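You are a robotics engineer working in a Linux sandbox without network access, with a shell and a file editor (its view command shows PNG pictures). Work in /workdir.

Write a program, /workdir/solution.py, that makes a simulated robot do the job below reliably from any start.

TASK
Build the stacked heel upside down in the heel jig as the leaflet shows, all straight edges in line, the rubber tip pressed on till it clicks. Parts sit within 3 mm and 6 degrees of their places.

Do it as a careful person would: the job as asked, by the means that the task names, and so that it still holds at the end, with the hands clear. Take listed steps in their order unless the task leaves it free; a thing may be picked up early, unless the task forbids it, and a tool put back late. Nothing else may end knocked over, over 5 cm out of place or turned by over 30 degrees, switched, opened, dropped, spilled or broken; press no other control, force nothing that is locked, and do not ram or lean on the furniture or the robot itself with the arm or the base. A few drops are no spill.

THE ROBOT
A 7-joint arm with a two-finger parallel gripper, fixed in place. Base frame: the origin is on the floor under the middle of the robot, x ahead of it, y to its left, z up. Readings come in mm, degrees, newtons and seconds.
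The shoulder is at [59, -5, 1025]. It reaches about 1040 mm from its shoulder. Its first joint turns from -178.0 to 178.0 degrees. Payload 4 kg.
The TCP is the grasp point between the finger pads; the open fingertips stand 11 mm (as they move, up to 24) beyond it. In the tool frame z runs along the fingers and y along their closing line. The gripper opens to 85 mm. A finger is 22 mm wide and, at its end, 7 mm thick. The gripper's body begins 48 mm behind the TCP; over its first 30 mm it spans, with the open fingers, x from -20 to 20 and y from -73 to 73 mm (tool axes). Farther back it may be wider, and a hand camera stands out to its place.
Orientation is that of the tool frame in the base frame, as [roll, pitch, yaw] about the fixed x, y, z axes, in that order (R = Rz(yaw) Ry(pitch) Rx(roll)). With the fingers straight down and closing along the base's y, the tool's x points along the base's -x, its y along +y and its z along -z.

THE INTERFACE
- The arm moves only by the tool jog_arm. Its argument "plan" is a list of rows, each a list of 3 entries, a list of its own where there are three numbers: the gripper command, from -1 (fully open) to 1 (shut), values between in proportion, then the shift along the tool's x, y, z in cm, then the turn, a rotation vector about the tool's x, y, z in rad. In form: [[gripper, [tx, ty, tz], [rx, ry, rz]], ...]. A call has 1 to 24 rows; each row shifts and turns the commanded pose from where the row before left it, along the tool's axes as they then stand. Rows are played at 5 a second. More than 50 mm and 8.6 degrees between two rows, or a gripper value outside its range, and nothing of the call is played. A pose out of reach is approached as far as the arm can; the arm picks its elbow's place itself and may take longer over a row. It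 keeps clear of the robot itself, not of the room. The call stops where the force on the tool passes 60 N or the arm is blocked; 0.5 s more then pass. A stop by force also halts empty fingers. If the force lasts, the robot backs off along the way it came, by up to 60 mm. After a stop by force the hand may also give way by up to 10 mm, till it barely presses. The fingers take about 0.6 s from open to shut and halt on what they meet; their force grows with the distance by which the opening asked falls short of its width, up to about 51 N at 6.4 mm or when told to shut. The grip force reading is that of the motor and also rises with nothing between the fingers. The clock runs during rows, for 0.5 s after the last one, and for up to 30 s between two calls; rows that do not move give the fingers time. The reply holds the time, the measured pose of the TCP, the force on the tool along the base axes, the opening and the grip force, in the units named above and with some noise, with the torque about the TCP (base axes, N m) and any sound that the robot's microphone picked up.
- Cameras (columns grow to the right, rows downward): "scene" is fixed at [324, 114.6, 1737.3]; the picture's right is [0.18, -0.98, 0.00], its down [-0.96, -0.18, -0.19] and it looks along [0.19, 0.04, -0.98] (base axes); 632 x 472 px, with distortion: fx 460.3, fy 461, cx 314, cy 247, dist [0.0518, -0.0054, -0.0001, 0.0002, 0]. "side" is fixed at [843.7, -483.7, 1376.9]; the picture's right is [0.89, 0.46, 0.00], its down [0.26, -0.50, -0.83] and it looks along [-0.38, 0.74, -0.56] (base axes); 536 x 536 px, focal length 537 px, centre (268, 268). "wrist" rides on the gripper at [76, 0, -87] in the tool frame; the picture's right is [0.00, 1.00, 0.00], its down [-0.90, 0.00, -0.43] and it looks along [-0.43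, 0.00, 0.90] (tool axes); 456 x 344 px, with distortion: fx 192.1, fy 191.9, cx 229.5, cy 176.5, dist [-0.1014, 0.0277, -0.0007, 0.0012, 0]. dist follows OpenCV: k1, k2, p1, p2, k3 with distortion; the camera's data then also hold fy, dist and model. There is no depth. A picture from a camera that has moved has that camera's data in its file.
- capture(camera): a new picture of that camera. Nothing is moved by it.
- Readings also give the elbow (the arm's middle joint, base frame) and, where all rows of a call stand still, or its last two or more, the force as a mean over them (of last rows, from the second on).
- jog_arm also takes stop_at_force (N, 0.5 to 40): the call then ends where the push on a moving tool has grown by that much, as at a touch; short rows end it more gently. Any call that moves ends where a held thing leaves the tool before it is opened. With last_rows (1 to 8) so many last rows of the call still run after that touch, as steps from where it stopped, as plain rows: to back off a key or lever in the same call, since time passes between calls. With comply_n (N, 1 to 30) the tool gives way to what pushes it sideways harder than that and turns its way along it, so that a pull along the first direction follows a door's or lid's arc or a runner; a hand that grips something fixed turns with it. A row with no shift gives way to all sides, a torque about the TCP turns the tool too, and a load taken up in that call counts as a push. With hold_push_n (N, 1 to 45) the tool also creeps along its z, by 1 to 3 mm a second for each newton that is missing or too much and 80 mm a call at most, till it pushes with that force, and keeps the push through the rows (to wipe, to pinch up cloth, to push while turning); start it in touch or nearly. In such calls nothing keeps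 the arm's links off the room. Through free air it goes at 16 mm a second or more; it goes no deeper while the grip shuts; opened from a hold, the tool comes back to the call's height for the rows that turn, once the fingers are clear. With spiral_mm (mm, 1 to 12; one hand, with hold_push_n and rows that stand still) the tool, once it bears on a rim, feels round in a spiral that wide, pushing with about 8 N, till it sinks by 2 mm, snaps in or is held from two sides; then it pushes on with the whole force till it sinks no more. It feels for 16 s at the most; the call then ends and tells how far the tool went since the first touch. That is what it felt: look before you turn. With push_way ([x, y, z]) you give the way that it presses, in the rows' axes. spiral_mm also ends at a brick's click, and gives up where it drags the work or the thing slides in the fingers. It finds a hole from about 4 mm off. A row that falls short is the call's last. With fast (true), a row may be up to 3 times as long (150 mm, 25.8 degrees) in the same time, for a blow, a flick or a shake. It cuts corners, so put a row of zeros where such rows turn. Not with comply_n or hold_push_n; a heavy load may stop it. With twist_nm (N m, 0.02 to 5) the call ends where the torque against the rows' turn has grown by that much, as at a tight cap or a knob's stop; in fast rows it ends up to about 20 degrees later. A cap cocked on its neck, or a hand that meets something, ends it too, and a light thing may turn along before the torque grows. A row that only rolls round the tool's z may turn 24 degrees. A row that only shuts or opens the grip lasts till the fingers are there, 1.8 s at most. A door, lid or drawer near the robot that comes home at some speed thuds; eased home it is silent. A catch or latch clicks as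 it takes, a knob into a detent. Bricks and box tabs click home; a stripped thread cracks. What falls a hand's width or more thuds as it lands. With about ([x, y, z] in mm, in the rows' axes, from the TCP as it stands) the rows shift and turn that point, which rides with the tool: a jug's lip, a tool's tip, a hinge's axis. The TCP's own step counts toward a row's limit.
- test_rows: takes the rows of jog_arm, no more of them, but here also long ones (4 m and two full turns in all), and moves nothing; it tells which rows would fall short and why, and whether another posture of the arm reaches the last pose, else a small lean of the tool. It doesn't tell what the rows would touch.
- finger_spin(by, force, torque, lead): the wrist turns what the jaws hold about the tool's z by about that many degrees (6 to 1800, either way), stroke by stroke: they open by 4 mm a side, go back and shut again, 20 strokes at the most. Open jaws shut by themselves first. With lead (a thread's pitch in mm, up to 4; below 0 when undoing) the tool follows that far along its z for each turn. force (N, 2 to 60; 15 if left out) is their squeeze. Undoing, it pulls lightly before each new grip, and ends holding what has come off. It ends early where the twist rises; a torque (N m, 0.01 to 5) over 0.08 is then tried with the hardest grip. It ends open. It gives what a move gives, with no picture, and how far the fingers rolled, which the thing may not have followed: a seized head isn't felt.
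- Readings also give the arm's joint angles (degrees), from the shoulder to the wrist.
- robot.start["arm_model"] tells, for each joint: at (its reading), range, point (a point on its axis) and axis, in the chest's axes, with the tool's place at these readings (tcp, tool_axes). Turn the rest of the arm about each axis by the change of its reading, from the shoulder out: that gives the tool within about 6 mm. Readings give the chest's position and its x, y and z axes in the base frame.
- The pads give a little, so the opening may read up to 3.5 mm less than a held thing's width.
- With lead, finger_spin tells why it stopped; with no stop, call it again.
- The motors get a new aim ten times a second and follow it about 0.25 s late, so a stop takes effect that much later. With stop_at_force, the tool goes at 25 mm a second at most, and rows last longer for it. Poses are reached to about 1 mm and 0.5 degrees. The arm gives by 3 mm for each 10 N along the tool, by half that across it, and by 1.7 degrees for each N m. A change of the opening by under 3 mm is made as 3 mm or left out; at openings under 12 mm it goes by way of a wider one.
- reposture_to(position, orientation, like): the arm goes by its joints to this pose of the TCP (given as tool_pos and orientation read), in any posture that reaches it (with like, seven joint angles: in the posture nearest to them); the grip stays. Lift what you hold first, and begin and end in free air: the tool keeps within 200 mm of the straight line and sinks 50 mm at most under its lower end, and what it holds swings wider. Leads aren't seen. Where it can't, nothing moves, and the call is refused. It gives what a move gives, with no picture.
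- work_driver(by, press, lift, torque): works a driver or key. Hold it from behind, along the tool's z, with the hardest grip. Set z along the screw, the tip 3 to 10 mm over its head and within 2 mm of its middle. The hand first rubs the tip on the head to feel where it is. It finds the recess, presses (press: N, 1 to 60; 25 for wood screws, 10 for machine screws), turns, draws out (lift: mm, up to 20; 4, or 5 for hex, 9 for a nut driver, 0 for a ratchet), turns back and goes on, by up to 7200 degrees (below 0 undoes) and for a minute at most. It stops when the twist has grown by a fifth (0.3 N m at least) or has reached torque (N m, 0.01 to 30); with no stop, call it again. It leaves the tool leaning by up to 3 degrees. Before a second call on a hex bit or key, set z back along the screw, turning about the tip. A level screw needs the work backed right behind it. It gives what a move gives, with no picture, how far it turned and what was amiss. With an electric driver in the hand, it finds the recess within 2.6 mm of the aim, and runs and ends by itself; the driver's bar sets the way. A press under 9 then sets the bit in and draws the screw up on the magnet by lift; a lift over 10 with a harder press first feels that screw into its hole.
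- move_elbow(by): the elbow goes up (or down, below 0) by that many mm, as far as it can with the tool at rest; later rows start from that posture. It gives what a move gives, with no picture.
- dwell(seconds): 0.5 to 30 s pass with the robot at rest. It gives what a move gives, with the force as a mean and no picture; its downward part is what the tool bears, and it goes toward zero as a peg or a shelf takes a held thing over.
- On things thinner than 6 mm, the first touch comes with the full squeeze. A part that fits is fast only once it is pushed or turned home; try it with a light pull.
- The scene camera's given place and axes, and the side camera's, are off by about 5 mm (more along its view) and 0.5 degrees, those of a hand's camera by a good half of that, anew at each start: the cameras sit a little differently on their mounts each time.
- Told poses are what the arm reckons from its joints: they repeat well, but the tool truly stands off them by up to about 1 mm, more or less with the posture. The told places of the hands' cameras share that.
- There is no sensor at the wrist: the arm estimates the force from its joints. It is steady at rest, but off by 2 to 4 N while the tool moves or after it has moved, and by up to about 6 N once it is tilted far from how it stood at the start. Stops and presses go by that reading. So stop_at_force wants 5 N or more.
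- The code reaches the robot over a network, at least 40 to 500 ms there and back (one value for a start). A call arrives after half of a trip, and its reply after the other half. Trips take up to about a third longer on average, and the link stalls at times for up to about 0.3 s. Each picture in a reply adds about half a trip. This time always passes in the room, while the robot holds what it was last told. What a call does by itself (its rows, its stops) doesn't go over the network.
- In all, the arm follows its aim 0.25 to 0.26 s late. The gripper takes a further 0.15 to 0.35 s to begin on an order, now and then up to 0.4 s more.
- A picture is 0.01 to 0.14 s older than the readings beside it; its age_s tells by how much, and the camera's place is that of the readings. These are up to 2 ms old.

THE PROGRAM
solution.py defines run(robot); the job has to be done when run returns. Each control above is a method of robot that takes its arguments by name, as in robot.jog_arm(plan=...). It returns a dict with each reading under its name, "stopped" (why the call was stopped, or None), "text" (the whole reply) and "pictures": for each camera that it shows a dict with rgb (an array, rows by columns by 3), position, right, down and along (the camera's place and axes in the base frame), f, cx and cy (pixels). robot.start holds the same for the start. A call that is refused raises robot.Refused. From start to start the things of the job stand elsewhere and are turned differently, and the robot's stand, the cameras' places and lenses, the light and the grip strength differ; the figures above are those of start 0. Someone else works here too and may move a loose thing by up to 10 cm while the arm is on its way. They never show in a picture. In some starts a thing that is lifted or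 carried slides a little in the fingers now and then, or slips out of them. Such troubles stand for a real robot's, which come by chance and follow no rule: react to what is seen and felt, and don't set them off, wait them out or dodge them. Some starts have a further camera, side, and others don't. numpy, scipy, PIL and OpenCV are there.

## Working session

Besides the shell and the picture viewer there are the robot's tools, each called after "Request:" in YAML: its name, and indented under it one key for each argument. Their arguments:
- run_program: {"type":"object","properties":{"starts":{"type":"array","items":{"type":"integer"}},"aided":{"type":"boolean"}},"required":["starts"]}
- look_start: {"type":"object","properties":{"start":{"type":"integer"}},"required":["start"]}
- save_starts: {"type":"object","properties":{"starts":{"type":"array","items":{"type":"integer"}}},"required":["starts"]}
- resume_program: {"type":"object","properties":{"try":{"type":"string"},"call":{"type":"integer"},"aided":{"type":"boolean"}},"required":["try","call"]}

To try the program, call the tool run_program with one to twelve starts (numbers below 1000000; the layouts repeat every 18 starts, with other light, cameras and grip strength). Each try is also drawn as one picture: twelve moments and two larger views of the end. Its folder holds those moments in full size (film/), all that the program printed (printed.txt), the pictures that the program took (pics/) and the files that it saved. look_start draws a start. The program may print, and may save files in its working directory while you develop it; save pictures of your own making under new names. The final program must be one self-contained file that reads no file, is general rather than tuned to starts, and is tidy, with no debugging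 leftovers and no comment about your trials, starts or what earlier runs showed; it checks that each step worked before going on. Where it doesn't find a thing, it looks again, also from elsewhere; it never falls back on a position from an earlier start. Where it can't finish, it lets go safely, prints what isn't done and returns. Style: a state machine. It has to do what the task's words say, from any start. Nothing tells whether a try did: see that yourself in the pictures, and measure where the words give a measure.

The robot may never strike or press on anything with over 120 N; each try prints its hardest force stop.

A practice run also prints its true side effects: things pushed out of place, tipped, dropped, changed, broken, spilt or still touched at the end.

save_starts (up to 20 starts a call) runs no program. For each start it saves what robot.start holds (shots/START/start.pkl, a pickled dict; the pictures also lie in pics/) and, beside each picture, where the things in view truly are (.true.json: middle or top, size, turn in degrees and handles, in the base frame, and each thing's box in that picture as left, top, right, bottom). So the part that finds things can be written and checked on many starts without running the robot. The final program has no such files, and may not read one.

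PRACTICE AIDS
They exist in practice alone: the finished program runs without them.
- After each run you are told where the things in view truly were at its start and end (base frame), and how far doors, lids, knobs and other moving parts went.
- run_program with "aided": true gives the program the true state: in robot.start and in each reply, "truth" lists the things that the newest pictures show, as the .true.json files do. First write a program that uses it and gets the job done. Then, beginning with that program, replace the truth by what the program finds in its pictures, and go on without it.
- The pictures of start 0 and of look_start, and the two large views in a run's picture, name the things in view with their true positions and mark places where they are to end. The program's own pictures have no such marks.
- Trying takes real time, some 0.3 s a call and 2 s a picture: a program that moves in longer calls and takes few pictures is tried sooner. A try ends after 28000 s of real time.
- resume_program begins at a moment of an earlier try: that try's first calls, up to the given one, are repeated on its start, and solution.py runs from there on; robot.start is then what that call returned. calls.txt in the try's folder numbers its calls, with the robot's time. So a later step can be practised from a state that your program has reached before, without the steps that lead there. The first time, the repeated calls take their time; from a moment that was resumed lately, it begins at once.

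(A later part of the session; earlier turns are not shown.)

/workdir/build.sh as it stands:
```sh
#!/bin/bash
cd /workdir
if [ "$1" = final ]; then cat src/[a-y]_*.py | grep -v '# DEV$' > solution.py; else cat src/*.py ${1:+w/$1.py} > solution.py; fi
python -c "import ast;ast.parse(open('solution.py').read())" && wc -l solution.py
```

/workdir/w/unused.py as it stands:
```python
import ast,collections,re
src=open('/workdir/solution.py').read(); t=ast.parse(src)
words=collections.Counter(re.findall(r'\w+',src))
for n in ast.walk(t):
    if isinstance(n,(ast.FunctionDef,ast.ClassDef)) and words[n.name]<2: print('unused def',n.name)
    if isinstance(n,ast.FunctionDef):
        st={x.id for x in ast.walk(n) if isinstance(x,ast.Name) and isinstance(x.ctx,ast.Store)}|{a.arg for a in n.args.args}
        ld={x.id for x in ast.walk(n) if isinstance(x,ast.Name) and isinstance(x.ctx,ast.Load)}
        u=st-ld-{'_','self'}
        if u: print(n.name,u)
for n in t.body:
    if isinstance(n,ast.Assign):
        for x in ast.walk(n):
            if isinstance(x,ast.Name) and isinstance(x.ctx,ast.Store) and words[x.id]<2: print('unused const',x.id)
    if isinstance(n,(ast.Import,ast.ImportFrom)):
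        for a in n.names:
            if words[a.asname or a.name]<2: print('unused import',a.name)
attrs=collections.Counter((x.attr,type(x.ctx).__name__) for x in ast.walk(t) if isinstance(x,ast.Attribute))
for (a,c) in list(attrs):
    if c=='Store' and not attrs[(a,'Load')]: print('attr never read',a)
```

View /workdir/runs/031_start139/film.png

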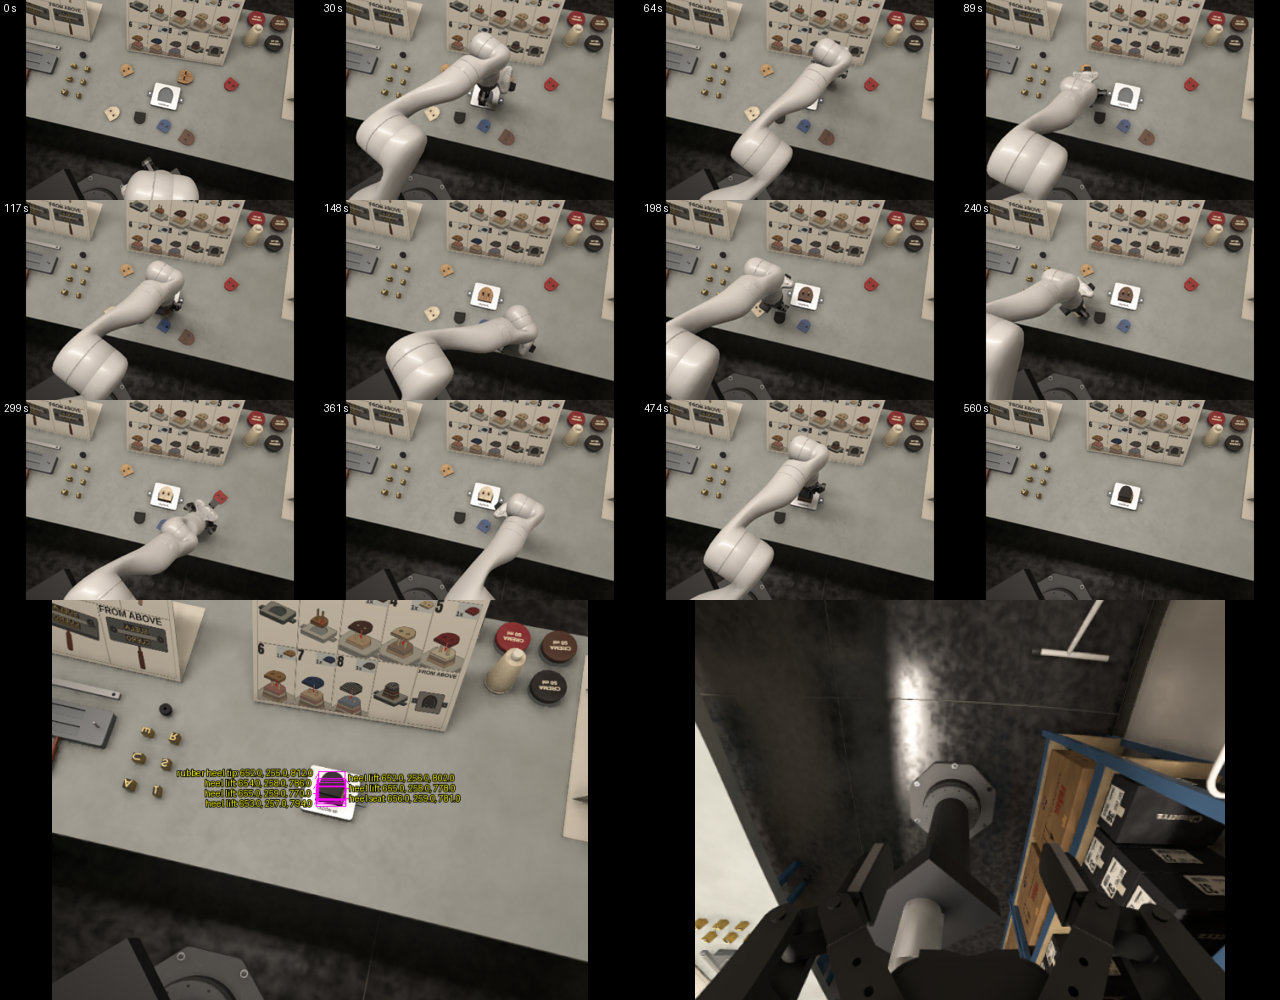

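```bash
cd /workdir && ./build.sh final && awk 'length>100' solution.py; python w/unused.py; grep -n -E "DEV|open\(|pickle|truth|start [0-9]|trial" solution.py; python -m pyflakes solution.py 2>&1 | head; sed -n 138,520p solution.py
```

```text
1874 solution.py
edges {'focal'}
edges {'focal'}
unused def calibrate
unused def locate
unused def pick
unused def verify
unused def press
unused def retrieve
unused def drag
406:    trials = light[::1 + len(light) // 150]
407:    alike = (np.abs(light - trials[:, None]) < [0.025, 0.025, 0.2]).all(2)
464:        trial = pose @ twist([*shape.middle, 0, 0, turn]) @ twist([*-shape.middle, 0, 0, 0])
465:        points, normals, weights = (each[::2] for each in view.edges_of(shape, trial))
467:            pixels = view.project(apply(trial, points) + shifts[:, None])
471:                best = (score, shifted(trial, shifts[scores.argmax()]))
510:        trial = prior @ twist(values)
511:        return np.concatenate([((view.project(apply(trial, points)) - edges) * normals).sum(1)
python3.13: No module named pyflakes


def heel_polygon(width, grown=0.0):
    half, length = width / 2, width + 2
    arc = np.linspace(0, np.pi, 41)
    corner = 0.94 * half + grown
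    back = np.c_[(half + grown) * np.cos(arc), WAIST + (length - WAIST + grown) * np.sin(arc)]
    return np.r_[[[-corner, -grown], [corner, -grown]], back] - [0, PIN_LINE]


def box_polygon(half_x, half_y):
    return np.array([[-1, -1], [1, -1], [1, 1], [-1, 1]]) * [half_x, half_y]


def along_polygon(polygon, spacing, corner_gap=1.5):
    """Evenly spaced points of an anticlockwise polygon, away from corners, with outward normals."""
    steps = np.roll(polygon, -1, 0) - polygon
    lengths = np.linalg.norm(steps, axis=1)
    ways = steps / lengths[:, None]
    begins = np.r_[0, np.cumsum(lengths)]
    run = np.arange(spacing / 2, begins[-1], spacing)
    side = np.searchsorted(begins, run, "right") - 1
    points = polygon[side] + ways[side] * (run - begins[side])[:, None]
    corners = polygon[(ways * np.roll(ways, 1, 0)).sum(1) < 0.7]
    keep = np.linalg.norm(points[:, None] - corners, axis=2).min(1, initial=np.inf) > corner_gap
    return points[keep], (ways[side][:, ::-1] * [1, -1])[keep]


def pin_circles(radius, count=12):
    angle = np.arange(count) * 2 * np.pi / count
    normals = np.tile(np.c_[np.cos(angle), np.sin(angle)], (2, 1))
    return np.repeat([[-PIN_X, 0], [PIN_X, 0]], count, 0) + radius * normals, normals


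def level_edge(points, normals, z, weight):
    """Rows of [point, tangent, weight], the form in which every shape gives its edges."""
    tangents = at_height(normals[:, ::-1] * [-1, 1], 0)
    return np.c_[at_height(points, z), tangents, np.broadcast_to(weight, len(points))]


def pin_edges(eye, lowest):
    """The rims and the flanks of the seat's pins, from the height `lowest` up."""
    rows = [level_edge(*pin_circles(PIN_RADIUS), PIN_TOP - 0.3, 1.0)]
    for x in (-PIN_X, PIN_X):
        sight = np.array([x, 0]) - eye[:2]
        if np.hypot(*sight) > 0.2 * (eye[2] - PIN_TOP):
            across = sight[::-1] * [-1, 1] / np.hypot(*sight) * PIN_RADIUS
            for z, side in itertools.product(np.arange(PIN_TOP - 3, lowest + 3, -6), (-1, 1)):
                rows.append([[x + side * across[0], side * across[1], z, 0, 0, 1, 1.0]])
    return np.vstack(rows)


class PartShape:
    def __init__(self, part, threaded=False, creased=False):
        self.part, self.threaded, self.creased = part, threaded, creased
        self.middle = part.middle
        self.points, self.normals = along_polygon(heel_polygon(part.width), 2.0)

    def edges(self, eye, focal):
        """The edges seen from `eye`. A wall that shows as a sliver gives a doubtful edge."""
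        part, points, normals = self.part, self.points, self.normals
        sight = eye - at_height(points, part.height)
        wall = focal * part.height * (sight[:, :2] * normals).sum(1) / (sight ** 2).sum(1)
        weights = np.where((wall > 0.5) & (wall < 3.5) & (part is not TIP), 0.3, 1.0)
        rows = []
        for z, face_shows in ((part.height, eye[2] > part.height), (0, eye[2] < 0)):
            rows.append(level_edge(points, normals, z, weights)[(wall > 0) != face_shows])
            if face_shows and part not in (SEAT, TIP) and not self.threaded:
                rows.append(level_edge(*pin_circles(HOLE_RADIUS), z, 0.7))
        if self.creased:                    # with the edge between the top and the wall in sight
            rows.append(level_edge(points, normals, part.height, 0.8)[wall > 3.5])
        if part is SEAT and eye[2] > part.height:
            rows.append(pin_edges(eye, part.height) * [1, 1, 1, 1, 1, 1, 0.5])
        return np.vstack(rows)


class PinShape:
    middle = np.zeros(3)

    def __init__(self, covered):
        self.covered = covered

    def edges(self, eye, focal):
        return pin_edges(eye, self.covered)


class HeldShape:
    """A part at the pose `gripped` in the tool frame, so that it slides along the tool's axes."""

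    def __init__(self, part, gripped):
        self.shape, self.gripped = PartShape(part, creased=part is not TIP), gripped
        self.middle = apply(gripped, part.middle)

    def edges(self, eye, focal):
        rows = self.shape.edges(apply(inv(self.gripped), eye), focal)
        tangents = rows[:, 3:6] @ self.gripped[:3, :3].T
        return np.c_[apply(self.gripped, rows[:, :3]), tangents, rows[:, 6]]


class JigShape:
    middle = np.zeros(3)

    def __init__(self):
        self.pocket = along_polygon(heel_polygon(SEAT.width, POCKET_PLAY), 3.0)
        self.plate = along_polygon(box_polygon(*PLATE_HALF), 5.0, corner_gap=10.0)

    def edges(self, eye, focal):
        """The rims that hide what lies behind them count most."""
        rows = []
        for (points, normals), outward in ((self.pocket, -1), (self.plate, 1)):
            facing = outward * ((eye[:2] - points) * normals).sum(1) > 0
            rows.append(level_edge(points, normals, PLATE_TOP, np.where(facing, 0.6, 1.0)))
        return np.vstack(rows)


def finger_reach(opening):
    """How far the fingertips stand beyond the TCP: they swing on links as the gripper shuts."""
    return np.sqrt(57.5 ** 2 - (opening / 2 - 5.5) ** 2) - 33.0


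def finger_drop(pose, opening):
    """How far the lowest corner of the fingertips lies under the TCP."""
    down = -pose[2, :3]
    return finger_reach(opening) * down[2] + 11 * abs(down[0]) + opening / 2 * abs(down[1])


def box_points(x, y, z, spacing):
    runs = [np.linspace(low, high, int((high - low) / spacing) + 2) for low, high in (x, y, z)]
    return np.array(list(itertools.product(*runs)))


@lru_cache(maxsize=64)
def hand_points(opening):
    """Points that fill the hand, in the tool frame: fingers, links, body, wrist and cameras."""
    half, tip = opening / 2, finger_reach(opening)
    side = np.vstack([box_points((-11, 11), (half, half + 7.5), (tip - 37, tip), 4),
                      box_points((-20, 20), (half, half + 22), (-48, tip - 37), 8),
                      box_points((-22, 22), (0, 75), (-80, -46), 12),
                      box_points((-60, 46), (0, 46), (-220, -74), 20),
                      box_points((46, 86), (0, 18), (-120, -76), 12),
                      box_points((86, 101), (0, 18), (-120, -94), 12),
                      box_points((46, 88), (0, 52), (-150, -120), 15),
                      box_points((-60, 60), (0, 60), (-370, -250), 30)])
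    return np.vstack([side, side * [1, -1, 1]])


def part_points(part):
    rim = along_polygon(heel_polygon(part.width), 4.0, corner_gap=0)[0]
    pins = [at_height(pin_circles(PIN_RADIUS, 4)[0], PIN_TOP)] if part is SEAT else []
    return np.vstack([at_height(rim, 0), at_height(rim, part.height), *pins])
# ------------------------------------------------------------------ pictures


class View:
    """A picture and its camera. `mount` corrects the told place of the camera. For the hand's
    camera, `tool` and `opening` tell where the gripper is in the way."""

    def __init__(self, picture, mount=None, tool=None, opening=None):
        self.told = np.eye(4)
        self.told[:3] = np.array([picture[key] for key in ("right", "down", "along", "position")]).T
        self.pose = self.told if mount is None else self.told @ mount
        self.focal = np.array([picture["f"], picture.get("fy", picture["f"])], float)
        self.centre = np.array([picture["cx"], picture["cy"]], float)
        self.lens = np.asarray(picture.get("dist", np.zeros(5)), float)
        self.tool, self.opening = tool, opening
        self.image = cv2.GaussianBlur(np.asarray(picture["rgb"], np.float32), (0, 0), 0.6)
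        self.tensor = structure_tensor(self.image)
        self.clear = np.pad(np.ones(np.subtract(self.image.shape[:2], 8), np.uint8), 4)

    def cover(self, points):
        """Marks what lies behind these points as out of sight."""
        hull = cv2.convexHull(np.round(self.project(points)).astype(np.int32))
        cv2.fillConvexPoly(self.clear, hull, 0)
        cv2.polylines(self.clear, [hull], True, 0, 7)

    @property
    def eye(self):
        return self.pose[:3, 3]

    def project(self, points, pose=None):
        pose = self.pose if pose is None else pose
        seen = (points - pose[:3, 3]) @ pose[:3, :3]
        depth = np.maximum(seen[..., 2], 1e-3)
        x, y = np.clip(seen[..., 0] / depth, -2, 2), np.clip(seen[..., 1] / depth, -2, 2)
        k1, k2, p1, p2, k3 = self.lens
        r2 = x * x + y * y
        gain = 1 + r2 * (k1 + r2 * (k2 + r2 * k3))
        bent = (x * gain + 2 * p1 * x * y + p2 * (r2 + 2 * x * x),
                y * gain + p1 * (r2 + 2 * y * y) + 2 * p2 * x * y)
        return np.stack(bent, -1) * self.focal + self.centre

    def shows(self, points):
        pixels = np.clip(np.round(self.project(points)), 0, np.subtract(self.clear.shape[::-1], 1))
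        shown = self.clear[pixels[..., 1].astype(int), pixels[..., 0].astype(int)] > 0
        if self.tool is not None:
            to_tool = inv(self.tool)
            eye, ends = apply(to_tool, self.eye), apply(to_tool, points)
            for face in (-12.0, 0.0, 12.0):
                share = (eye[0] - face) / np.maximum(eye[0] - ends[..., 0], 1e-6)
                crossing = eye + share[..., None] * (ends - eye)
                aside, ahead = np.abs(crossing[..., 1]) - self.opening / 2, crossing[..., 2]
                fingers = (aside > -1.5) & (ahead < finger_reach(self.opening) + 2)
                links = (aside > -8) & (ahead < -30)
                shown &= (share > 1.1) | ~(fingers | links | (ahead < -46))
        return shown

    def colours(self, points):
        return sample(self.image, self.project(points))

    def normals(self, points, tangents):
        way = self.project(points + 0.1 * tangents) - self.project(points)
        return way[:, ::-1] * [1, -1] / (np.linalg.norm(way, axis=1, keepdims=True) + 1e-9)

    def edges_of(self, shape, pose):
        """The points, their normals in the picture and their weights, of the edges in sight."""
        rows = shape.edges(apply(inv(pose), self.eye), self.focal[0])
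        rows = rows[self.shows(apply(pose, rows[:, :3]))]
        normals = self.normals(apply(pose, rows[:, :3]), rows[:, 3:6] @ pose[:3, :3].T)
        return rows[:, :3], normals, rows[:, 6]


def structure_tensor(image):
    gx, gy = (cv2.Sobel(image, cv2.CV_32F, dx, 1 - dx, scale=1 / 8) for dx in (1, 0))
    tensor = np.dstack([(gx * gx).sum(2), (gx * gy).sum(2), (gy * gy).sum(2)])
    return cv2.GaussianBlur(tensor, (0, 0), 0.7)


def sample(image, pixels, how=cv2.INTER_CUBIC):
    grid = pixels.astype(np.float32).reshape(len(pixels), -1, 2)
    values = cv2.remap(image, grid, None, how, borderMode=cv2.BORDER_REPLICATE)
    return values.reshape(*pixels.shape[:-1], -1)


class Grid:
    """A level square of cells; rows run along the base's y and columns along its x."""

    def __init__(self, centre, half, cell):
        self.corner, self.cell = np.asarray(centre[:2], float) - half, cell
        run = np.arange(0, 2 * half + cell / 2, cell)
        self.xy = np.stack(np.meshgrid(run, run), -1) + self.corner

    def points(self, z):
        return np.dstack([self.xy, np.full(self.xy.shape[:2], z)])

    def cells(self, points):
        return (points[..., :2] - self.corner) / self.cell

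    def fill(self, image, pose, polygon, value):
        corners = np.round(self.cells(apply(pose, at_height(polygon, 0))) * 16).astype(np.int32)
        cv2.fillPoly(image, [corners], value, shift=4)


# ------------------------------------------------------------------ colours


def log_colour(rgb):
    red, green, blue = np.moveaxis(np.log(np.maximum(rgb, 0) + 4), -1, 0)
    return np.stack([red - green, blue - green, (red + green + blue) / 3], -1)


def bench_colour(view, grid, level):
    """The commonest light colour on the grid, or in the picture if the grid is out of sight."""
    points = grid.points(level)
    colours = log_colour(view.colours(points))[view.shows(points)]
    if len(colours) < 50:
        colours = log_colour(view.image).reshape(-1, 3)
    light = colours[colours[:, 2] > np.percentile(colours[:, 2], 90) - 0.7]
    light = light[::1 + len(light) // 4000]
    trials = light[::1 + len(light) // 150]
    alike = (np.abs(light - trials[:, None]) < [0.025, 0.025, 0.2]).all(2)
    return np.median(light[alike[alike.sum(1).argmax()]], 0)


def colour_distance(part, colour, white, shading=1.0):
    """Gloss and over-exposure pale a colour and shadow deepens it, but its hue stays."""
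    strength = np.hypot(*part.colour[:2])
    way = np.array(part.colour[:2]) / strength
    light = colour[..., 2] - white[2] - part.colour[2]
    depth = 1 - 0.5 * np.clip(light, -0.6, 0.3)
    off = colour[..., :2] - white[:2] - np.multiply.outer(depth, part.colour[:2])
    return np.linalg.norm([off @ way / (0.04 + 0.12 * strength), off @ [-way[1], way[0]] / 0.035,
                           light / np.where(light > 0, 0.12, 0.28 * shading)], axis=0)


def top_spots(part, pose):
    x, y = np.meshgrid(np.linspace(-0.38, 0.38, 9), np.linspace(0.12, 0.72, 9))
    spots = np.c_[x.ravel() * part.width, y.ravel() * part.length - PIN_LINE]
    return apply(pose, at_height(spots, part.height))


def top_colour(view, part, pose):
    return np.median(log_colour(view.colours(top_spots(part, pose))), 0)


# ------------------------------------------------------------------ fitting shapes to edges

FLAT = (20, 20, 0, 0, 0, 20)        # how far a pose may give in a fit: x, y, z and the turns
SLIDE = (10, 2, 2, 0, 4, 4)
ANYHOW = (20, 20, 20, 20, 20, 20)
SLIDES = ((-8, 0), (-4, 0), (0, 0), (4, 0), (8, 0), (0, 5))     # along the pads and up between them
DEPTH_BIAS = 0.5                    # a held part looks this much farther off than it is
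GAMMA = 1.7                         # undone at edges, or blur would make dark things look smaller


@dataclass
class Fit:
    pose: np.ndarray
    support: float                  # the share of the shape's edges that the picture confirms


def edge_score(tensor, normals):
    """Near 1 on a clear edge with that normal, near 0 or less elsewhere."""
    nx, ny = normals[..., 0], normals[..., 1]
    across = tensor[..., 0] * nx * nx + 2 * tensor[..., 1] * nx * ny + tensor[..., 2] * ny * ny
    total = tensor[..., 0] + tensor[..., 2]
    excess = np.maximum(2 * across - total, 0)
    return excess ** 2 / (total + 1e-6) / (total + 8 * np.sqrt(total) + 8)


def search(view, shape, pose, reach, turns):
    """The best of the poses shifted by up to `reach` in their own plane and turned by `turns`."""
    step = 1.2 * np.linalg.norm(view.eye - pose[:3, 3]) / view.focal[0]
    run = np.arange(-np.ceil(reach / step), np.ceil(reach / step) + 1) * step
    shifts = np.array([(x, y, 0) for x in run for y in run]) @ pose[:3, :3].T
    best = (-np.inf, pose)
    for turn in turns:
        trial = pose @ twist([*shape.middle, 0, 0, turn]) @ twist([*-shape.middle, 0, 0, 0])
        points, normals, weights = (each[::2] for each in view.edges_of(shape, trial))
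        if len(points) >= 8:
            pixels = view.project(apply(trial, points) + shifts[:, None])
            scores = edge_score(sample(view.tensor, pixels, cv2.INTER_LINEAR), normals) @ weights
            score = scores.max() / (weights.sum() + 3)
            if score > best[0]:
                best = (score, shifted(trial, shifts[scores.argmax()]))
    return best[1]


def find_edges(view, pixels, normals, gate):
    """For each pixel, the edge within `gate` along its normal, and whether there is one."""
    run = np.arange(-gate - 1.25, gate + 1.3, 0.25)
    line = pixels[:, None] + run[:, None] * normals[:, None]
    side = normals[:, None, ::-1] * [1, -1]
    profile = sum(sample(view.image, line + k * side) for k in (-0.9, 0, 0.9)) / 3
    level = np.maximum(profile.mean(1, keepdims=True), 1)
    profile = level / GAMMA * (np.maximum(profile, 0) / level) ** GAMMA
    slope = np.linalg.norm(profile[:, 8:] - profile[:, :-8], axis=2)
    before, here, after, run = slope[:, :-2], slope[:, 1:-1], slope[:, 2:], run[5:-5]
    peaks = (here >= before) & (here > after) & (here > 9)
    merit = peaks * np.sqrt(here) * np.exp(-0.5 * (run / gate) ** 2)
    best = np.arange(len(pixels)), merit.argmax(1)
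    bend = np.minimum(before - 2 * here + after, -1e-6)
    offset = run[best[1]] + 0.25 * np.clip(0.5 * (before - after) / bend, -1, 1)[best]
    return pixels + offset[:, None] * normals, merit[best] > 0


def match_edges(view, shape, pose, gate):
    points, normals, weights = view.edges_of(shape, pose)
    if len(points) == 0:
        return points, np.zeros((0, 2)), normals, weights, np.zeros(0, bool)
    edges, found = find_edges(view, view.project(apply(pose, points)), normals, gate)
    return points, edges, normals, weights, found


def refine(views, shape, pose, give=FLAT, prior=None, gates=(3.0, 2.0, 1.5, 1.5)):
    """Fits the shape to the pictures' edges; `give` weighs its departure from `prior`."""
    prior = pose if prior is None else prior
    free = np.flatnonzero(give)
    stiffness = np.asarray(give, float)[free] ** -2
    six = untwist(inv(prior) @ pose) * (np.asarray(give) > 0)
    nudges = 0.02 * np.eye(6)[free]

    def misses(values):
        trial = prior @ twist(values)
        return np.concatenate([((view.project(apply(trial, points)) - edges) * normals).sum(1)
                               for view, (points, edges, normals, *_) in zip(views, matches)])

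    for gate in gates:
        matches = [match_edges(view, shape, prior @ twist(six), gate) for view in views]
        weights, found = (np.concatenate([match[k] for match in matches]) for k in (3, 4))
        if found.sum() < 8:
            return Fit(pose, 0.0)
        for _ in range(4):
            miss = misses(six)
```

```bash
cd /workdir && sed -n 520,770p solution.py
```

```text
            miss = misses(six)
            slopes = np.array([(misses(six + nudge) - miss) / 0.02 for nudge in nudges])
            trust = found * weights / (1 + (miss / (0.3 * gate)) ** 2)
            matrix = (slopes * trust) @ slopes.T + np.diag(stiffness)
            six[free] -= np.linalg.solve(matrix, slopes @ (trust * miss) + stiffness * six[free])
    confirmed = found & (np.abs(misses(six)) < 0.8)
    return Fit(prior @ twist(six), weights @ confirmed / (weights.sum() + 3))


def best_fit(fits):
    return max(fits, key=lambda fit: fit.support, default=Fit(None, 0.0))


def track(view, shape, pose, reach, turns, give=FLAT):
    """The fit of a shape that lies within `reach` of the pose."""
    return refine([view], shape, search(view, shape, pose, reach, turns), give)


# ------------------------------------------------------------------ finding things


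def outline_scores(view, grid, z, outlines, turn_step):
    """For each cell, how well one of the outlines fits there at the height z, and at which yaw."""
    points = grid.points(z)
    tensor = structure_tensor(view.colours(points)) * view.shows(points)[..., None]
    total = tensor[..., 0] + tensor[..., 2]
    field = np.dstack([tensor[..., 0] - tensor[..., 2], 2 * tensor[..., 1]])
    field = cv2.GaussianBlur(field / (total + 8 * np.sqrt(total) + 8)[..., None], (0, 0), 0.7)
    scores, yaws = np.full(total.shape, -np.inf), np.zeros(total.shape)
    for (rim, normals), yaw in itertools.product(outlines, range(0, 360, turn_step)):
        turn = make_pose((0, 0, 0), (0, 0, yaw))[:2, :2].T
        half = int(np.linalg.norm(rim, axis=1).max() / grid.cell) + 1
        column, row = np.round(rim @ turn / grid.cell).astype(int).T + half
        nx, ny = (normals @ turn).T
        kernel = np.zeros((2 * half + 1, 2 * half + 1, 2), np.float32)
        np.add.at(kernel, (row, column), np.c_[nx * nx - ny * ny, 2 * nx * ny] / len(rim))
        score = sum(cv2.filter2D(field[..., k], -1, kernel[..., k]) for k in (0, 1))
        yaws[score > scores] = yaw
        scores = np.maximum(scores, score)
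    return scores, yaws


def peaks_of(scores, spacing, count):
    cells = np.argwhere((scores == ndimage.maximum_filter(scores, spacing)) & (scores > 0.1))
    return sorted(map(tuple, cells), key=lambda cell: -scores[cell])[:count]


def find_jig(view, grid, bench):
    """Looks for the jig anywhere on the grid."""
    shape = JigShape()
    outline = [np.r_[pocket, plate] for pocket, plate in zip(shape.pocket, shape.plate)]
    scores, yaws = outline_scores(view, grid, bench + PLATE_TOP, [outline], 5)
    poses = [make_pose([*grid.xy[cell], bench], (0, 0, yaws[cell]))
             for cell in peaks_of(scores, 5, 8)]
    best = best_fit(track(view, shape, pose, 5, (-4, 0, 4)) for pose in poses)
    return best.pose if best.support > 0.6 else None


def likeness(view, part, fit, white):
    """Above 0 where most of the part is in sight, and both its outline and its colour are right."""
    spots = top_spots(part, fit.pose)
    shading = 1.0 if view.tool is None else 2.0     # the hand casts a shadow on what it looks at
    off_colour = colour_distance(part, log_colour(view.colours(spots)), white, shading)
    return fit.support - 0.57 - 0.02 * np.median(np.where(view.shows(spots), off_colour, 9)) ** 2


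def find_parts(view, parts, grid, allowed, level):
    """The poses of those parts that are seen lying flat at the height `level`."""
    points, white = grid.points(level + 8), bench_colour(view, grid, level)
    outlines = [along_polygon(heel_polygon(part.width) - part.middle[:2], 2.0)
                for part in LEAFLET_ORDER[::2]]
    scores, yaws = outline_scores(view, grid, level + 8, outlines, 10)
    cells = peaks_of(scores * allowed, int(60 / grid.cell), 3 * len(parts) + 3)
    merits, poses = np.zeros((len(parts), len(cells))), {}
    for (i, part), (j, cell) in itertools.product(enumerate(parts), enumerate(cells)):
        middle = make_pose([*points[cell][:2], level], (0, 0, yaws[cell]))
        pose, shape = middle @ make_pose(-part.middle), PartShape(part)
        if colour_distance(part, top_colour(view, part, pose), white) < 5:
            fit = track(view, shape, pose, 5, range(0, 360, 6))
            merits[i, j], poses[i, j] = max(0, likeness(view, part, fit, white)), fit.pose
    pairs = zip(*linear_sum_assignment(merits, maximize=True))
    return {parts[i]: poses[i, j] for i, j in pairs if merits[i, j] > 0}


def fit_held(view, part, gripped, last):
    """The pose in the tool frame of a part that was at `gripped` and may have slid to `last` or on.

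    Apparent size is a poor guide to depth. So unless the part has clearly slid, the fit is moved
    along the line of sight to the depth at which it was gripped.
    """
    pads = make_pose([0, 0, apply(gripped, part.core)[2]])
    shape, prior = HeldShape(part, inv(pads) @ gripped), view.tool @ pads
    guess = view.tool @ last @ inv(gripped) @ pads
    fit = refine([view], shape, guess, SLIDE, prior)
    if fit.support < 0.87:
        starts = [(prior @ make_pose((along, 0, -up)), raised(prior, up)) for along, up in SLIDES]
        other = best_fit(refine([view], shape, start, SLIDE, near) for start, near in starts)
        fit = other if other.support > fit.support + 0.03 else fit
    slid = inv(prior) @ fit.pose
    sight = apply(slid, shape.middle) - apply(inv(prior), view.eye)
    sight /= sight @ slid[:3, 2]
    at_depth = shifted(slid, -sight * (slid[:3, 3] @ slid[:3, 2]))
    slid = at_depth if abs(at_depth[0, 3]) < 1.5 else shifted(slid, -sight * DEPTH_BIAS)
    return Fit(pads @ slid @ shape.gripped, fit.support)


def colour_chances(view, part, white):
    """For each pixel, how likely it is to show the part, in whatever light, and nothing else."""
    colours = cv2.GaussianBlur(log_colour(view.image), (0, 0), 0.8)
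    odds = {each: np.exp(-colour_distance(each, colours, white, 2.0) ** 2 / 4)
            for each in LEAFLET_ORDER}
    off = colours - white
    grey = np.exp(-(off[..., :2] ** 2).sum(2) / (4 * 0.03 ** 2))
    grey *= np.interp(off[..., 2], (-0.71, -0.7, 0.08, 0.2), (0, 1, 1, 0.1))
    others = sum(odds.values()) - odds[part]
    chances = np.float32(odds[part] / (odds[part] + 0.5 * others + grey + 0.03))
    fingertips = view.project(apply(view.tool, (0, 0, finger_reach(view.opening))))
    chances[int(fingertips[1]):] = 0
    return np.pad(chances[1:-1, 1:-1], 1)


def shows_holes(view, part, pose):
    """Whether the upper face is darker where the holes would be than right and left of them."""
    spots = box_points((-1.5, 1.5), (-2.5, 2.5), (part.height, part.height), 1.0)
    inner, outer = (np.mean([view.colours(apply(pose, spots + [x, 0, 0])) for x in places])
                    for places in ((-PIN_X, PIN_X), (-PIN_X - 7, 7 - PIN_X, PIN_X - 7, PIN_X + 7)))
    return inner < 0.89 * outer - 0.5


class ColourFit:
    """Fits a part in any attitude to where several views show its colour."""

    def __init__(self, views, part, grid, level):
        self.views, self.part, self.dice = views, part, np.random.default_rng(0)
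        self.maps = [colour_chances(view, part, bench_colour(view, grid, level)) for view in views]
        rim, normals = along_polygon(heel_polygon(part.width), 8.0)
        self.rings = np.vstack([at_height(rim + grown * normals, z) - part.core
                                for grown in (-2.5, 3)
                                for z in (-grown / 2, part.height + grown / 2)])

    def chances(self, points):
        return np.array([sample(each, view.project(points), cv2.INTER_LINEAR)[..., 0]
                         for view, each in zip(self.views, self.maps)])

    def filling(self, turns, centres):
        """How well the colour fills the outline, and ends there, at each of these poses."""
        shown = self.chances(self.rings @ turns.transpose(0, 2, 1) + centres[:, None])
        inside, outside = np.moveaxis(shown.reshape(len(shown), len(turns), 2, 2, -1), 2, 0)
        return (inside.min(2) - outside.min(2)).mean((0, 2))

    def centres(self, grid, level):
        """The places over the grid at which all views show the colour."""
        layers = np.array([grid.points(level + z) for z in range(4, 90, 4)])
        volume = np.array([self.chances(layer).prod(0) ** 0.5 for layer in layers])
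        near, around = (ndimage.gaussian_filter(volume, (1, blur / grid.cell, blur / grid.cell),
                                                mode="nearest") for blur in (12, 30))
        volume = near - around
        return [layers[volume[:, row, column].argmax(), row, column]
                for row, column in peaks_of(volume.max(0), int(30 / grid.cell), 3)]

    def poses(self, centre, brood=16):
        """Rough poses near the centre: the best of many are shaken, ever less, to better them."""
        turns = Rotation.from_quat(self.dice.normal(size=(6000, 4))).as_matrix()
        centres = centre + self.dice.normal(size=(6000, 3)) * [4, 4, 11]
        scores = self.filling(turns, centres)
        for count, shake in zip(np.geomspace(240, 12, 18).astype(int), np.geomspace(1, 0.2, 18)):
            best = np.argsort(-scores)[:count]
            noise = self.dice.normal(size=(count, brood, 6)) * shake * [2.5, 2.5, 5, 0.2, 0.2, 0.2]
            noise[:, 0] = 0
            nudges = Rotation.from_rotvec(noise[..., 3:].reshape(-1, 3)).as_matrix()
            turns = nudges @ np.repeat(turns[best], brood, 0)
            centres = (centres[best, None] + noise[..., :3]).reshape(-1, 3)
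            scores = self.filling(turns, centres)
            best = scores.reshape(count, brood).argmax(1) + brood * np.arange(count)
            turns, centres, scores = turns[best], centres[best], scores[best]
        poses = np.tile(np.eye(4), (len(turns), 1, 1))
        poses[:, :3, :3], poses[:, :3, 3] = turns, centres - turns @ self.part.core
        return poses[scores > 0.15]


def find_askew(views, part, grid, level, possible):
    """Looks in several views for a part that may lie in any pose that is `possible`. Its colour
    gives rough poses, and its edges decide. Only the seat's pins tell one face from the other."""
    if not views:
        return best_fit([])
    colour, best = ColourFit(views, part, grid, level), (0.0, best_fit([]))
    pins = [(x, 0, PIN_TOP - down) for x in (-PIN_X, PIN_X) for down in (4, 8, 12)]
    for rough in itertools.chain(*map(colour.poses, colour.centres(grid, level))):
        faces = sorted((rough, turned_over(part, rough)), key=tilt_of)
        for start in faces if part is SEAT else faces[:1]:
            fit = refine(views, PartShape(part), start, ANYHOW, gates=(6, 5, 4, 4, 3, 3, 2, 1.5))
            core = apply(fit.pose, part.core)
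            merit = fit.support + (part is SEAT) * colour.chances(apply(fit.pose, pins)).mean()
            if (merit > best[0] and possible(part, fit.pose)
                    and colour.filling(fit.pose[None, :3, :3], core[None])[0] > 0.15):
                best = (merit, fit)
    return best[1] if best[1].pose is None else settle(views, part, best[1], level)


def find_level(views, part, grid, levels, possible):
    """Looks for a part that lies about level at one of these heights. This goes by its outline,
    and so also works where the pictures are too bright to show its colour well."""
    fits = [refine(views, PartShape(part), pose, ANYHOW, gates=(4, 3, 2, 1.5))
            for view, level in itertools.product(views, levels)
            for pose in find_parts(view, [part], grid, True, level).values()]
    return best_fit(fit for fit in fits if fit.support > 0.75 and possible(part, fit.pose))


def settle(views, part, fit, level):
    """Shakes a fit whose edges may have caught on the wrong lines, and lays it flat if it can."""
    shape, gates = PartShape(part), (4, 3, 2, 1.5)
    shaken = [fit.pose @ twist([0, 0, 0, *7 * heading(way)]) for way in range(0, 360, 60)]
    fit = best_fit([fit, *(refine(views, shape, each, ANYHOW, gates=gates) for each in shaken)])
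    flat = refine(views, shape, laid_flat(fit.pose, level), gates=gates)
    return flat if tilt_of(fit.pose) < 15 and flat.support > fit.support - 0.05 else fit


def fit_mount(views, poses, level):
    """Finds the hand camera's error and the jig's true pose from views of the jig, in each of
    which it seems to be at one of `poses`. The arm may stand a little off in each view."""
    shape = JigShape()
    middle = np.mean([pose[:2, 3] for pose in poses], 0)
    guess = make_pose([*middle, level], (0, 0, yaw_of(poses[0])))
    spread = np.r_[3, 3, 5, 0.5, 0.5, 0.5, 50, 50, 50, np.full(3 * len(views), 0.4)]
    values = np.zeros(len(spread))

    def unpack(values):
        jig = guess @ twist([*values[6:8], 0, 0, 0, values[8]])
        return twist(values[:6]), jig, [shifted(jig, by) for by in values[9:].reshape(-1, 3)]

    def misses(values):
        mount, _, jigs = unpack(values)
        rows = [values / spread]
        for view, jig, (points, edges, normals, weights, found) in zip(views, jigs, matches):
            miss = ((view.project(apply(jig, points), view.told @ mount) - edges) * normals).sum(1)
            rows.append(miss / (1 + (miss / 0.4) ** 2) ** 0.25 * weights * found)
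        return np.concatenate(rows)

    for _ in range(3):
        matches = [match_edges(view, shape, pose, 2.0) for view, pose in zip(views, poses)]
        values = least_squares(misses, values).x
        mount, jig, poses = unpack(values)
        for view in views:
            view.pose = view.told @ mount
    return mount, jig


# ------------------------------------------------------------------ the arm

FULL_OPENING = 85.0
UPPER_ARM, FOREARM, WRIST_BEHIND_TCP = 421.0, 314.5, 309.5
```

```bash
cd /workdir && cat src/d_bench.py | grep -v "# DEV"; cat build.sh
```

```text
# ------------------------------------------------------------------ the bench and where to grip

SMALL_THING, TALL_THING, LEANING_SLOPE = 32.0, 275.0, 2.0
MARGINS = (8.0, 4.5, 2.5)
HOVER, STAND_BACK, APPROACH = 62.0, 60.0, 30.0
DRAGS = (45.0, 90.0, 135.0)
LEANS_ON_BENCH, LEANS_IN_AIR = (-24, 48), (-40, 80)
TOPPLE = 62.0                       # let go at less of a slant, a part falls flat the right way up


def disc(radius):
    return cv2.getStructuringElement(cv2.MORPH_ELLIPSE, (2 * round(radius) + 1,) * 2)


class Bench:
    """What is known of the bench: its height, the jig, the loose parts and other things on it."""

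    def __init__(self, level, jig):
        self.level, self.jig = level, jig
        self.grid = Grid(jig[:3, 3], 480, 1.5)
        self.loose = {}
        self.built = []
        self.vacant = []                # places where a close look has not found the next part
        self.scene = self.top = self.bare = self.clutter = None

    def off_jig(self, grid):
        x, y, _ = np.moveaxis(np.abs(apply(inv(self.jig), grid.points(self.level))), -1, 0)
        return (x > PLATE_HALF[0] + 10) | (y > PLATE_HALF[1] + 10)

    def find_loose(self, view, parts, grid):
        """Looks for these parts on the bench's top, which leaves out the leaflet's pictures."""
        allowed = (self.look_up(self.top, grid.xy) > 0) & self.off_jig(grid)
        for place in self.vacant:
            allowed &= np.linalg.norm(grid.xy - place[:2], axis=2) > 15
        self.loose.update(find_parts(view, parts, grid, allowed, self.level))

    def plain_top(self):
        """Where the scene camera shows the bare top of the bench, and how light each cell is."""
        view, points = self.scene, self.grid.points(self.level)
        white = bench_colour(view, Grid(self.jig[:3, 3], 250, 4), self.level)
        colours = cv2.GaussianBlur(log_colour(view.colours(points)) - white, (0, 0), 1.2)
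        light = np.where(view.shows(points), colours[..., 2], -5)
        step = cv2.morphologyEx(light, cv2.MORPH_GRADIENT, disc(2))
        alike = (np.abs(colours[..., :2]) < 0.04).all(2) & (np.abs(light + 0.2) < 0.4)
        faint = np.interp(light, (-0.08, 0.02), (0.11, 0.05))   # only shadows have soft edges
        plain, even = (cv2.morphologyEx(np.uint8(alike & (step < most)), cv2.MORPH_OPEN, disc(2))
                       for most in (0.11, faint))
        labels = ndimage.label(even)[0]
        near_jig = np.linalg.norm(self.grid.xy - self.jig[:2, 3], axis=2) < 130
        largest = np.bincount(labels[near_jig], minlength=2)[1:].argmax() + 1
        return plain & cv2.dilate(np.uint8(labels == largest), disc(4)), light

    def survey(self, view, parts):
        """Finds the loose parts and the obstacles in a view of the scene camera."""
        self.scene, cell = view, self.grid.cell
        top = self.plain_top()[0] | ~self.off_jig(self.grid)
        top = cv2.morphologyEx(top, cv2.MORPH_CLOSE, disc(50 / cell))
        self.top = cv2.dilate(top, disc(16 / cell))
        self.find_loose(view, parts, Grid(self.jig[:3, 3], 480, 2.5))
        self.map_clutter()

    def map_clutter(self):
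        """Reckons how high the things may stand that are no part of the job."""
        grid, cell = self.grid, self.grid.cell
        bare, light = self.plain_top()
        known = np.zeros_like(bare)
        for pose, polygon, height in self.blocks():
            for z in (0, height):
                grid.fill(known, self.seen_at(pose, z), polygon, 1)
        own = cv2.dilate(known, disc(9 / cell))
        bare |= own
        things = cv2.morphologyEx(1 - bare, cv2.MORPH_OPEN, disc(3))
        floor = cv2.morphologyEx(np.uint8(light < -0.75), cv2.MORPH_OPEN, disc(25 / cell))
        things &= 1 - cv2.dilate(floor, disc(12 / cell))
        large = cv2.morphologyEx(things, cv2.MORPH_OPEN, disc(24 / cell))
        labels = ndimage.label(things)[0]
        large = np.uint8(np.isin(labels, labels[large > 0]))
        large = cv2.morphologyEx(large, cv2.MORPH_CLOSE, disc(45 / cell))
        large = cv2.morphologyEx(large, cv2.MORPH_OPEN, disc(24 / cell))
        things |= large & (1 - own)
        slope = ndimage.distance_transform_edt(large) * cell * LEANING_SLOPE
        self.clutter = np.float32(things * np.minimum(SMALL_THING + slope, TALL_THING))
        self.bare = (bare > 0) & (floor == 0)

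    def seen_at(self, pose, height):
        """Where on the bench the scene camera shows a thing that stands so high at this pose."""
        eye = self.scene.eye
        return shifted(pose, (pose[:3, 3] - eye) * height / (eye[2] - self.level - height))

    def blocks(self, without=None):
        """The pose, outline and height of the things of the job."""
        blocks = [(self.jig, box_polygon(EAR_END, EAR_HALF), EAR_TOP + 3),
                  (self.jig, box_polygon(*PLATE_HALF), PLATE_TOP)]
        pins = box_polygon(PIN_X + PIN_RADIUS, PIN_RADIUS)
        for part, pose in self.loose.items():
            if part is not without:
                outline = heel_polygon(part.width)
                top = max(apply(pose, at_height(outline, z))[:, 2].max() for z in (0, part.height))
                blocks.append((pose, outline, top - self.level))
                if part is SEAT:
                    blocks.append((pose, pins, pose[2, 3] + PIN_TOP - self.level))
        if self.built:
            top = POCKET_FLOOR + stack_height(len(self.built))
            blocks.append((self.jig, heel_polygon(SEAT.width), top))
            blocks.append((self.jig, pins, POCKET_FLOOR + PIN_TOP))
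        return sorted(blocks, key=lambda block: block[2])

    def relief(self, without=None):
        """The heights over the bench, with everything widened by each of the margins."""
        heights = np.zeros_like(self.clutter)
        for pose, polygon, height in self.blocks(without):
            self.grid.fill(heights, pose, polygon, float(height))
        heights = np.maximum(heights, self.clutter)
        return [cv2.dilate(heights, disc(margin / self.grid.cell)) for margin in MARGINS]

    def look_up(self, image, points):
        cells = np.clip(np.round(self.grid.cells(points)), 0, len(image) - 1).astype(int)
        return image[cells[..., 1], cells[..., 0]]

    def headroom(self, heights, points):
        """How far these points stay over whatever stands on the bench."""
        under = self.look_up(heights, points)
        return np.min(points[..., 2] - self.level - under, where=under > 0, initial=np.inf)

    def room(self, relief):
        """How far each cell lies from whatever stands on the bench; below 0 inside such things."""
        free = self.bare & (relief[-1] == 0)
        return (ndimage.distance_transform_edt(free)
                - ndimage.distance_transform_edt(~free)) * self.grid.cell

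    def could_lie(self, part, pose):
        """Whether the part would be out of the others' places and have something to rest on."""
        points, core = apply(pose, part_points(part)), apply(pose, part.core)
        others = {other: raised(self.jig, POCKET_FLOOR + stack_height(count))
                  for count, other in enumerate(self.built)} | self.loose
        if any(np.linalg.norm(apply(place, other.core) - core) < 6
               for other, place in others.items() if other is not part):
            return False
        rest = self.level + self.look_up(self.relief(without=part)[0], np.r_[points, [core]]).max()
        return points[:, 2].min() > self.level - 4 and (core[2] < rest + 14 or tilt_of(pose) > 84)

    def shift(self, by):
        self.grid.corner = self.grid.corner + by[:2]
        self.grid.xy = self.grid.xy + by[:2]
        self.level += by[2]
        self.loose = {part: shifted(pose, by) for part, pose in self.loose.items()}


@lru_cache(maxsize=None)
def span(part, turn):
    """The middle and the width of the part between pads that are turned so far against it."""
    rim = along_polygon(heel_polygon(part.width), 0.5, corner_gap=0)[0]
    along, across = heading(turn)[:2], heading(turn + 90)[:2]
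    reach = rim @ across
    contacts = [rim[np.abs(reach - end) < 0.4].mean(0) for end in (reach.min(), reach.max())]
    middle = along * np.mean(contacts @ along) + across * (reach.min() + reach.max()) / 2
    return middle, np.ptp(reach)


@dataclass(frozen=True)
class Grasp:
    """A way to hold a part by its edges."""
    part: Part
    turn: float                     # of the tool against the part
    lean: float
    play: float                     # by how much the fingers open wider than the part
    clear: float                    # how far the fingertips stay over the part's underside
    ahead: float = 0.0              # how far off the middle they take it

    @property
    def width(self):
        return span(self.part, self.turn)[1]

    @property
    def opening(self):
        return min(self.width + self.play, FULL_OPENING)

    def tool(self, pose):
        """The tool's pose on a part at `pose`."""
        middle, width = span(self.part, self.turn)
        tool = tool_pose([*middle, 0], self.turn, self.lean)
        tool[:2, 3] += tool[:2, 0] * (np.clip(self.lean / 5, -6, 6) + self.ahead)
        tool[:2, 3] -= tool[:2, 2] * finger_reach(width)
        return pose @ raised(tool, self.clear + finger_drop(tool, width))

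    def hover(self, pose):
        return raised(self.tool(pose), HOVER)


def drawn_back(tool, by):
    return shifted(tool, -by * tool[:3, 2])


def turn_cost(turn):
    """A part is held best by its sides, and worst by a corner."""
    return {90: 0, 0: 0.8}.get(turn % 180, 4)


def roll_cost(arm, tool):
    return max(0, abs(arm.roll(tool)) - 120) / 50


def margin_cost(points, bench, relief):
    """Grows as these points of the hand come nearer to things, and is infinite where they touch."""
    if points[:, 2].min() < bench.level:
        return np.inf
    return next((cost for cost, heights in zip((0, 1.5, 5), relief)
                 if bench.headroom(heights, points) > 0), np.inf)


def grasp_cost(grasp, pose, bench, relief, arm):
    """Infinite where the hand can't get there. Also tells whether it can go on to the jig."""
    tool, over_jig = grasp.tool(pose), raised(grasp.tool(bench.jig), 100)
    if not (arm.reaches(tool, 4) and arm.reaches(raised(tool, HOVER + 20), 4)):
        return np.inf, False
    points = apply(tool, hand_points(grasp.opening))
    points[:, 2] += bench.level + 0.1 - points[:, 2].min()
    direct = not grasp.lean and arm.reaches(over_jig, 4)
    stands_back = arm.reaches(shifted(over_jig, -STAND_BACK * over_jig[:3, 0]))
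    cost = (margin_cost(points, bench, relief) + (12 - grasp.play) / 3 + grasp.lean / 10
            + turn_cost(grasp.turn) + roll_cost(arm, tool) + roll_cost(arm, over_jig)
            + 8 * (not direct) + 2 * (not stands_back))
    return cost, direct


def plan_grasp(part, pose, bench, arm, earlier=(), failed_turns=()):
    """The best grasp on a part that lies flat on the bench, and whether it also serves to put the
    part into the jig. For that, the seat is held above the pocket's rim. Of the grasps planned
    earlier, the last is preferred and the others are avoided, as is a side that keeps failing."""
    relief, options = bench.relief(without=part), []
    for turn, lean, play in itertools.product(range(0, 360, 45), range(0, 50, 8), (12, 6)):
        clear = PLATE_TOP - POCKET_FLOOR + 2 if part is SEAT and not lean else 0.8
        grasp = Grasp(part, turn, lean, play, clear)
        cost, direct = grasp_cost(grasp, pose, bench, relief, arm)
        cost += -1.5 if grasp in earlier[-1:] else 20 * (grasp in earlier)
        cost += 6 * max(0, failed_turns.count(turn) - 1)
        options.append((cost, grasp, direct))
    cost, grasp, direct = min(options, key=lambda option: option[0])
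    return (grasp, direct) if np.isfinite(cost) else (None, False)


def lean_against(held):
    """How far the tool leans against the held part, and at what slant it can set it down."""
    lean = np.degrees(np.arctan2(held[0, 2], -held[2, 2]))
    return lean, np.clip(lean - np.clip(lean, *LEANS_ON_BENCH), -TOPPLE, TOPPLE)


def plan_rescue(part, pose, bench, arm, failed):
    """The best grasp with which a part that lies anyhow can be set down the right way up, and the
    tool's pose for it. It is to be unlike the poses that have failed."""
    relief, best = bench.relief(without=part), (np.inf, None, None)
    clears = (0.8, 0.3 * part.height, 0.55 * part.height)
    for face, turn, lean in itertools.product((pose, turned_over(part, pose)), range(0, 360, 45),
                                              range(-48, 90, 8)):
        tool = Grasp(part, turn, lean, 0, 0).tool(face)
        against, slant = lean_against(inv(tool) @ pose)
        if tilt_of(tool) < 128 or not LEANS_IN_AIR[0] < against - slant < LEANS_IN_AIR[1]:
            continue
        leaning = 180 - tilt_of(tool) + abs(against) + 2 * abs(slant - against)
        repeats = sum(np.abs(untwist(inv(each) @ tool)).max() < 20 for each in failed)
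        base = turn_cost(turn) + leaning / 15 + roll_cost(arm, tool) + 6 * repeats
        for play, clear, ahead in itertools.product((15, 8), clears, (0, -7, 7)):
            cost = base + (15 - play) / 4 + 6 * clear / part.height + abs(ahead) / 5
            if cost < best[0]:
                grasp = Grasp(part, turn, lean, play, clear, ahead)
                cost += approach_cost(grasp, grasp.tool(face), bench, relief, arm)
                if cost < best[0]:
                    best = (cost, grasp, grasp.tool(face))
    return best[1:]


def approach_cost(grasp, tool, bench, relief, arm):
    """Infinite where the hand can't come in along its fingers and shut them."""
    path = [drawn_back(tool, back) for back in (0, APPROACH / 2, APPROACH)]
    if not all(arm.reaches(each, 4) for each in (*path, raised(tool, 80))):
        return np.inf
    points = np.vstack([apply(tool, hand_points(grasp.width)),
                        *(apply(each, hand_points(grasp.opening)) for each in path)])
    return margin_cost(points + [0, 0, 0.5], bench, relief)


def plan_drag(part, pose, bench, arm):
    """The tool's pose with the shut fingers over the part, and the way out into the open."""
    relief, core = bench.relief(without=part), apply(pose, part.core)
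    room, top = bench.room(relief), apply(pose, part_points(part))[:, 2].max()

    def steps(way):
        return np.linspace(way * 0, way, round(np.linalg.norm(way) / 15) + 1)

    def cost(way):
        rubbing = np.maximum(part.width / 2 - bench.look_up(room, core + steps(way)[1:]), 0)
        grasp, _ = plan_grasp(part, laid_flat(shifted(pose, way), bench.level), bench, arm)
        return rubbing.sum() / 3 + 10 * (grasp is None) + np.linalg.norm(way) / 30

    ways = [length * heading(yaw) for length in DRAGS for yaw in range(0, 360, 30)]
    ways.sort(key=cost)
    for way, lean, roll in itertools.product(ways[:8], (0, 16, 32, 48), (0, -45, 45, -90, 90)):
        tool = tool_pose(core, arm.wrist(pose)[1] + roll, lean)
        tool = raised(tool, part.height / 2 + 11 * np.sin(np.radians(lean)))
        tool = drawn_back(tool, finger_reach(0))
        over = raised(tool, top - core[2] + 10)
        path = [over, *(shifted(tool, step) for step in steps(way))]
        points = np.vstack([apply(each, hand_points(0)) for each in path])
        if (all(arm.reaches(each, 4) for each in path)
                and margin_cost(points, bench, relief) < np.inf):
            return over, way
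    return None, None


def setting_down(part, held):
    """The tool's pose, in the frame of a place on the bench, at which to let go of the part."""
    tool, slant = inv(held), lean_against(held)[1]
    tool = twist([*part.core, *-slant * tool[:3, 1]]) @ shifted(tool, -part.core)
    hand = hand_points(FULL_OPENING)
    lowest = min(apply(tool @ held, part_points(part))[:, 2].min(),
                 apply(tool, hand[hand[:, 2] < -20])[:, 2].min() - 8)
    return raised(tool, -lowest)


def free_spot(part, tool, setting, bench, arm):
    """Where the hand, now at `tool`, can put the part so that it can be gripped from above."""
    relief = bench.relief(without=part)
    spots = bench.grid.xy[::10, ::10].reshape(-1, 2)
    room = bench.look_up(bench.room(relief), spots)
    radius = np.linalg.norm(spots - arm.shoulder[:2], axis=1)
    merit = (np.minimum(room, 70) - np.linalg.norm(spots - tool[:2, 3], axis=1) / 20
             - np.maximum(radius - 620, 0))
    kept_roll = np.clip(arm.roll(tool), -110, 110) * (tilt_of(setting) > 130)
    for spot_xy in spots[[index for index in np.argsort(-merit) if room[index] > 42]]:
        bearing = np.degrees(np.arctan2(*(spot_xy - arm.shoulder[:2])[::-1]))
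        for roll in kept_roll + np.array([0, -40, 40]):
            spot = make_pose([*spot_xy, bench.level], (0, 0, bearing + roll - yaw_of(setting)))
            there = spot @ setting
            if (arm.reaches(there, 6) and arm.reaches(raised(there, 90), 6)
                    and bench.headroom(relief[0], apply(there, hand_points(FULL_OPENING))) > 0
                    and plan_grasp(part, spot, bench, arm)[1]):
                return spot
    return None
#!/bin/bash
cd /workdir
if [ "$1" = final ]; then cat src/[a-y]_*.py | grep -v '# DEV$' > solution.py; else cat src/*.py ${1:+w/$1.py} > solution.py; fi
python -c "import ast;ast.parse(open('solution.py').read())" && wc -l solution.py
```

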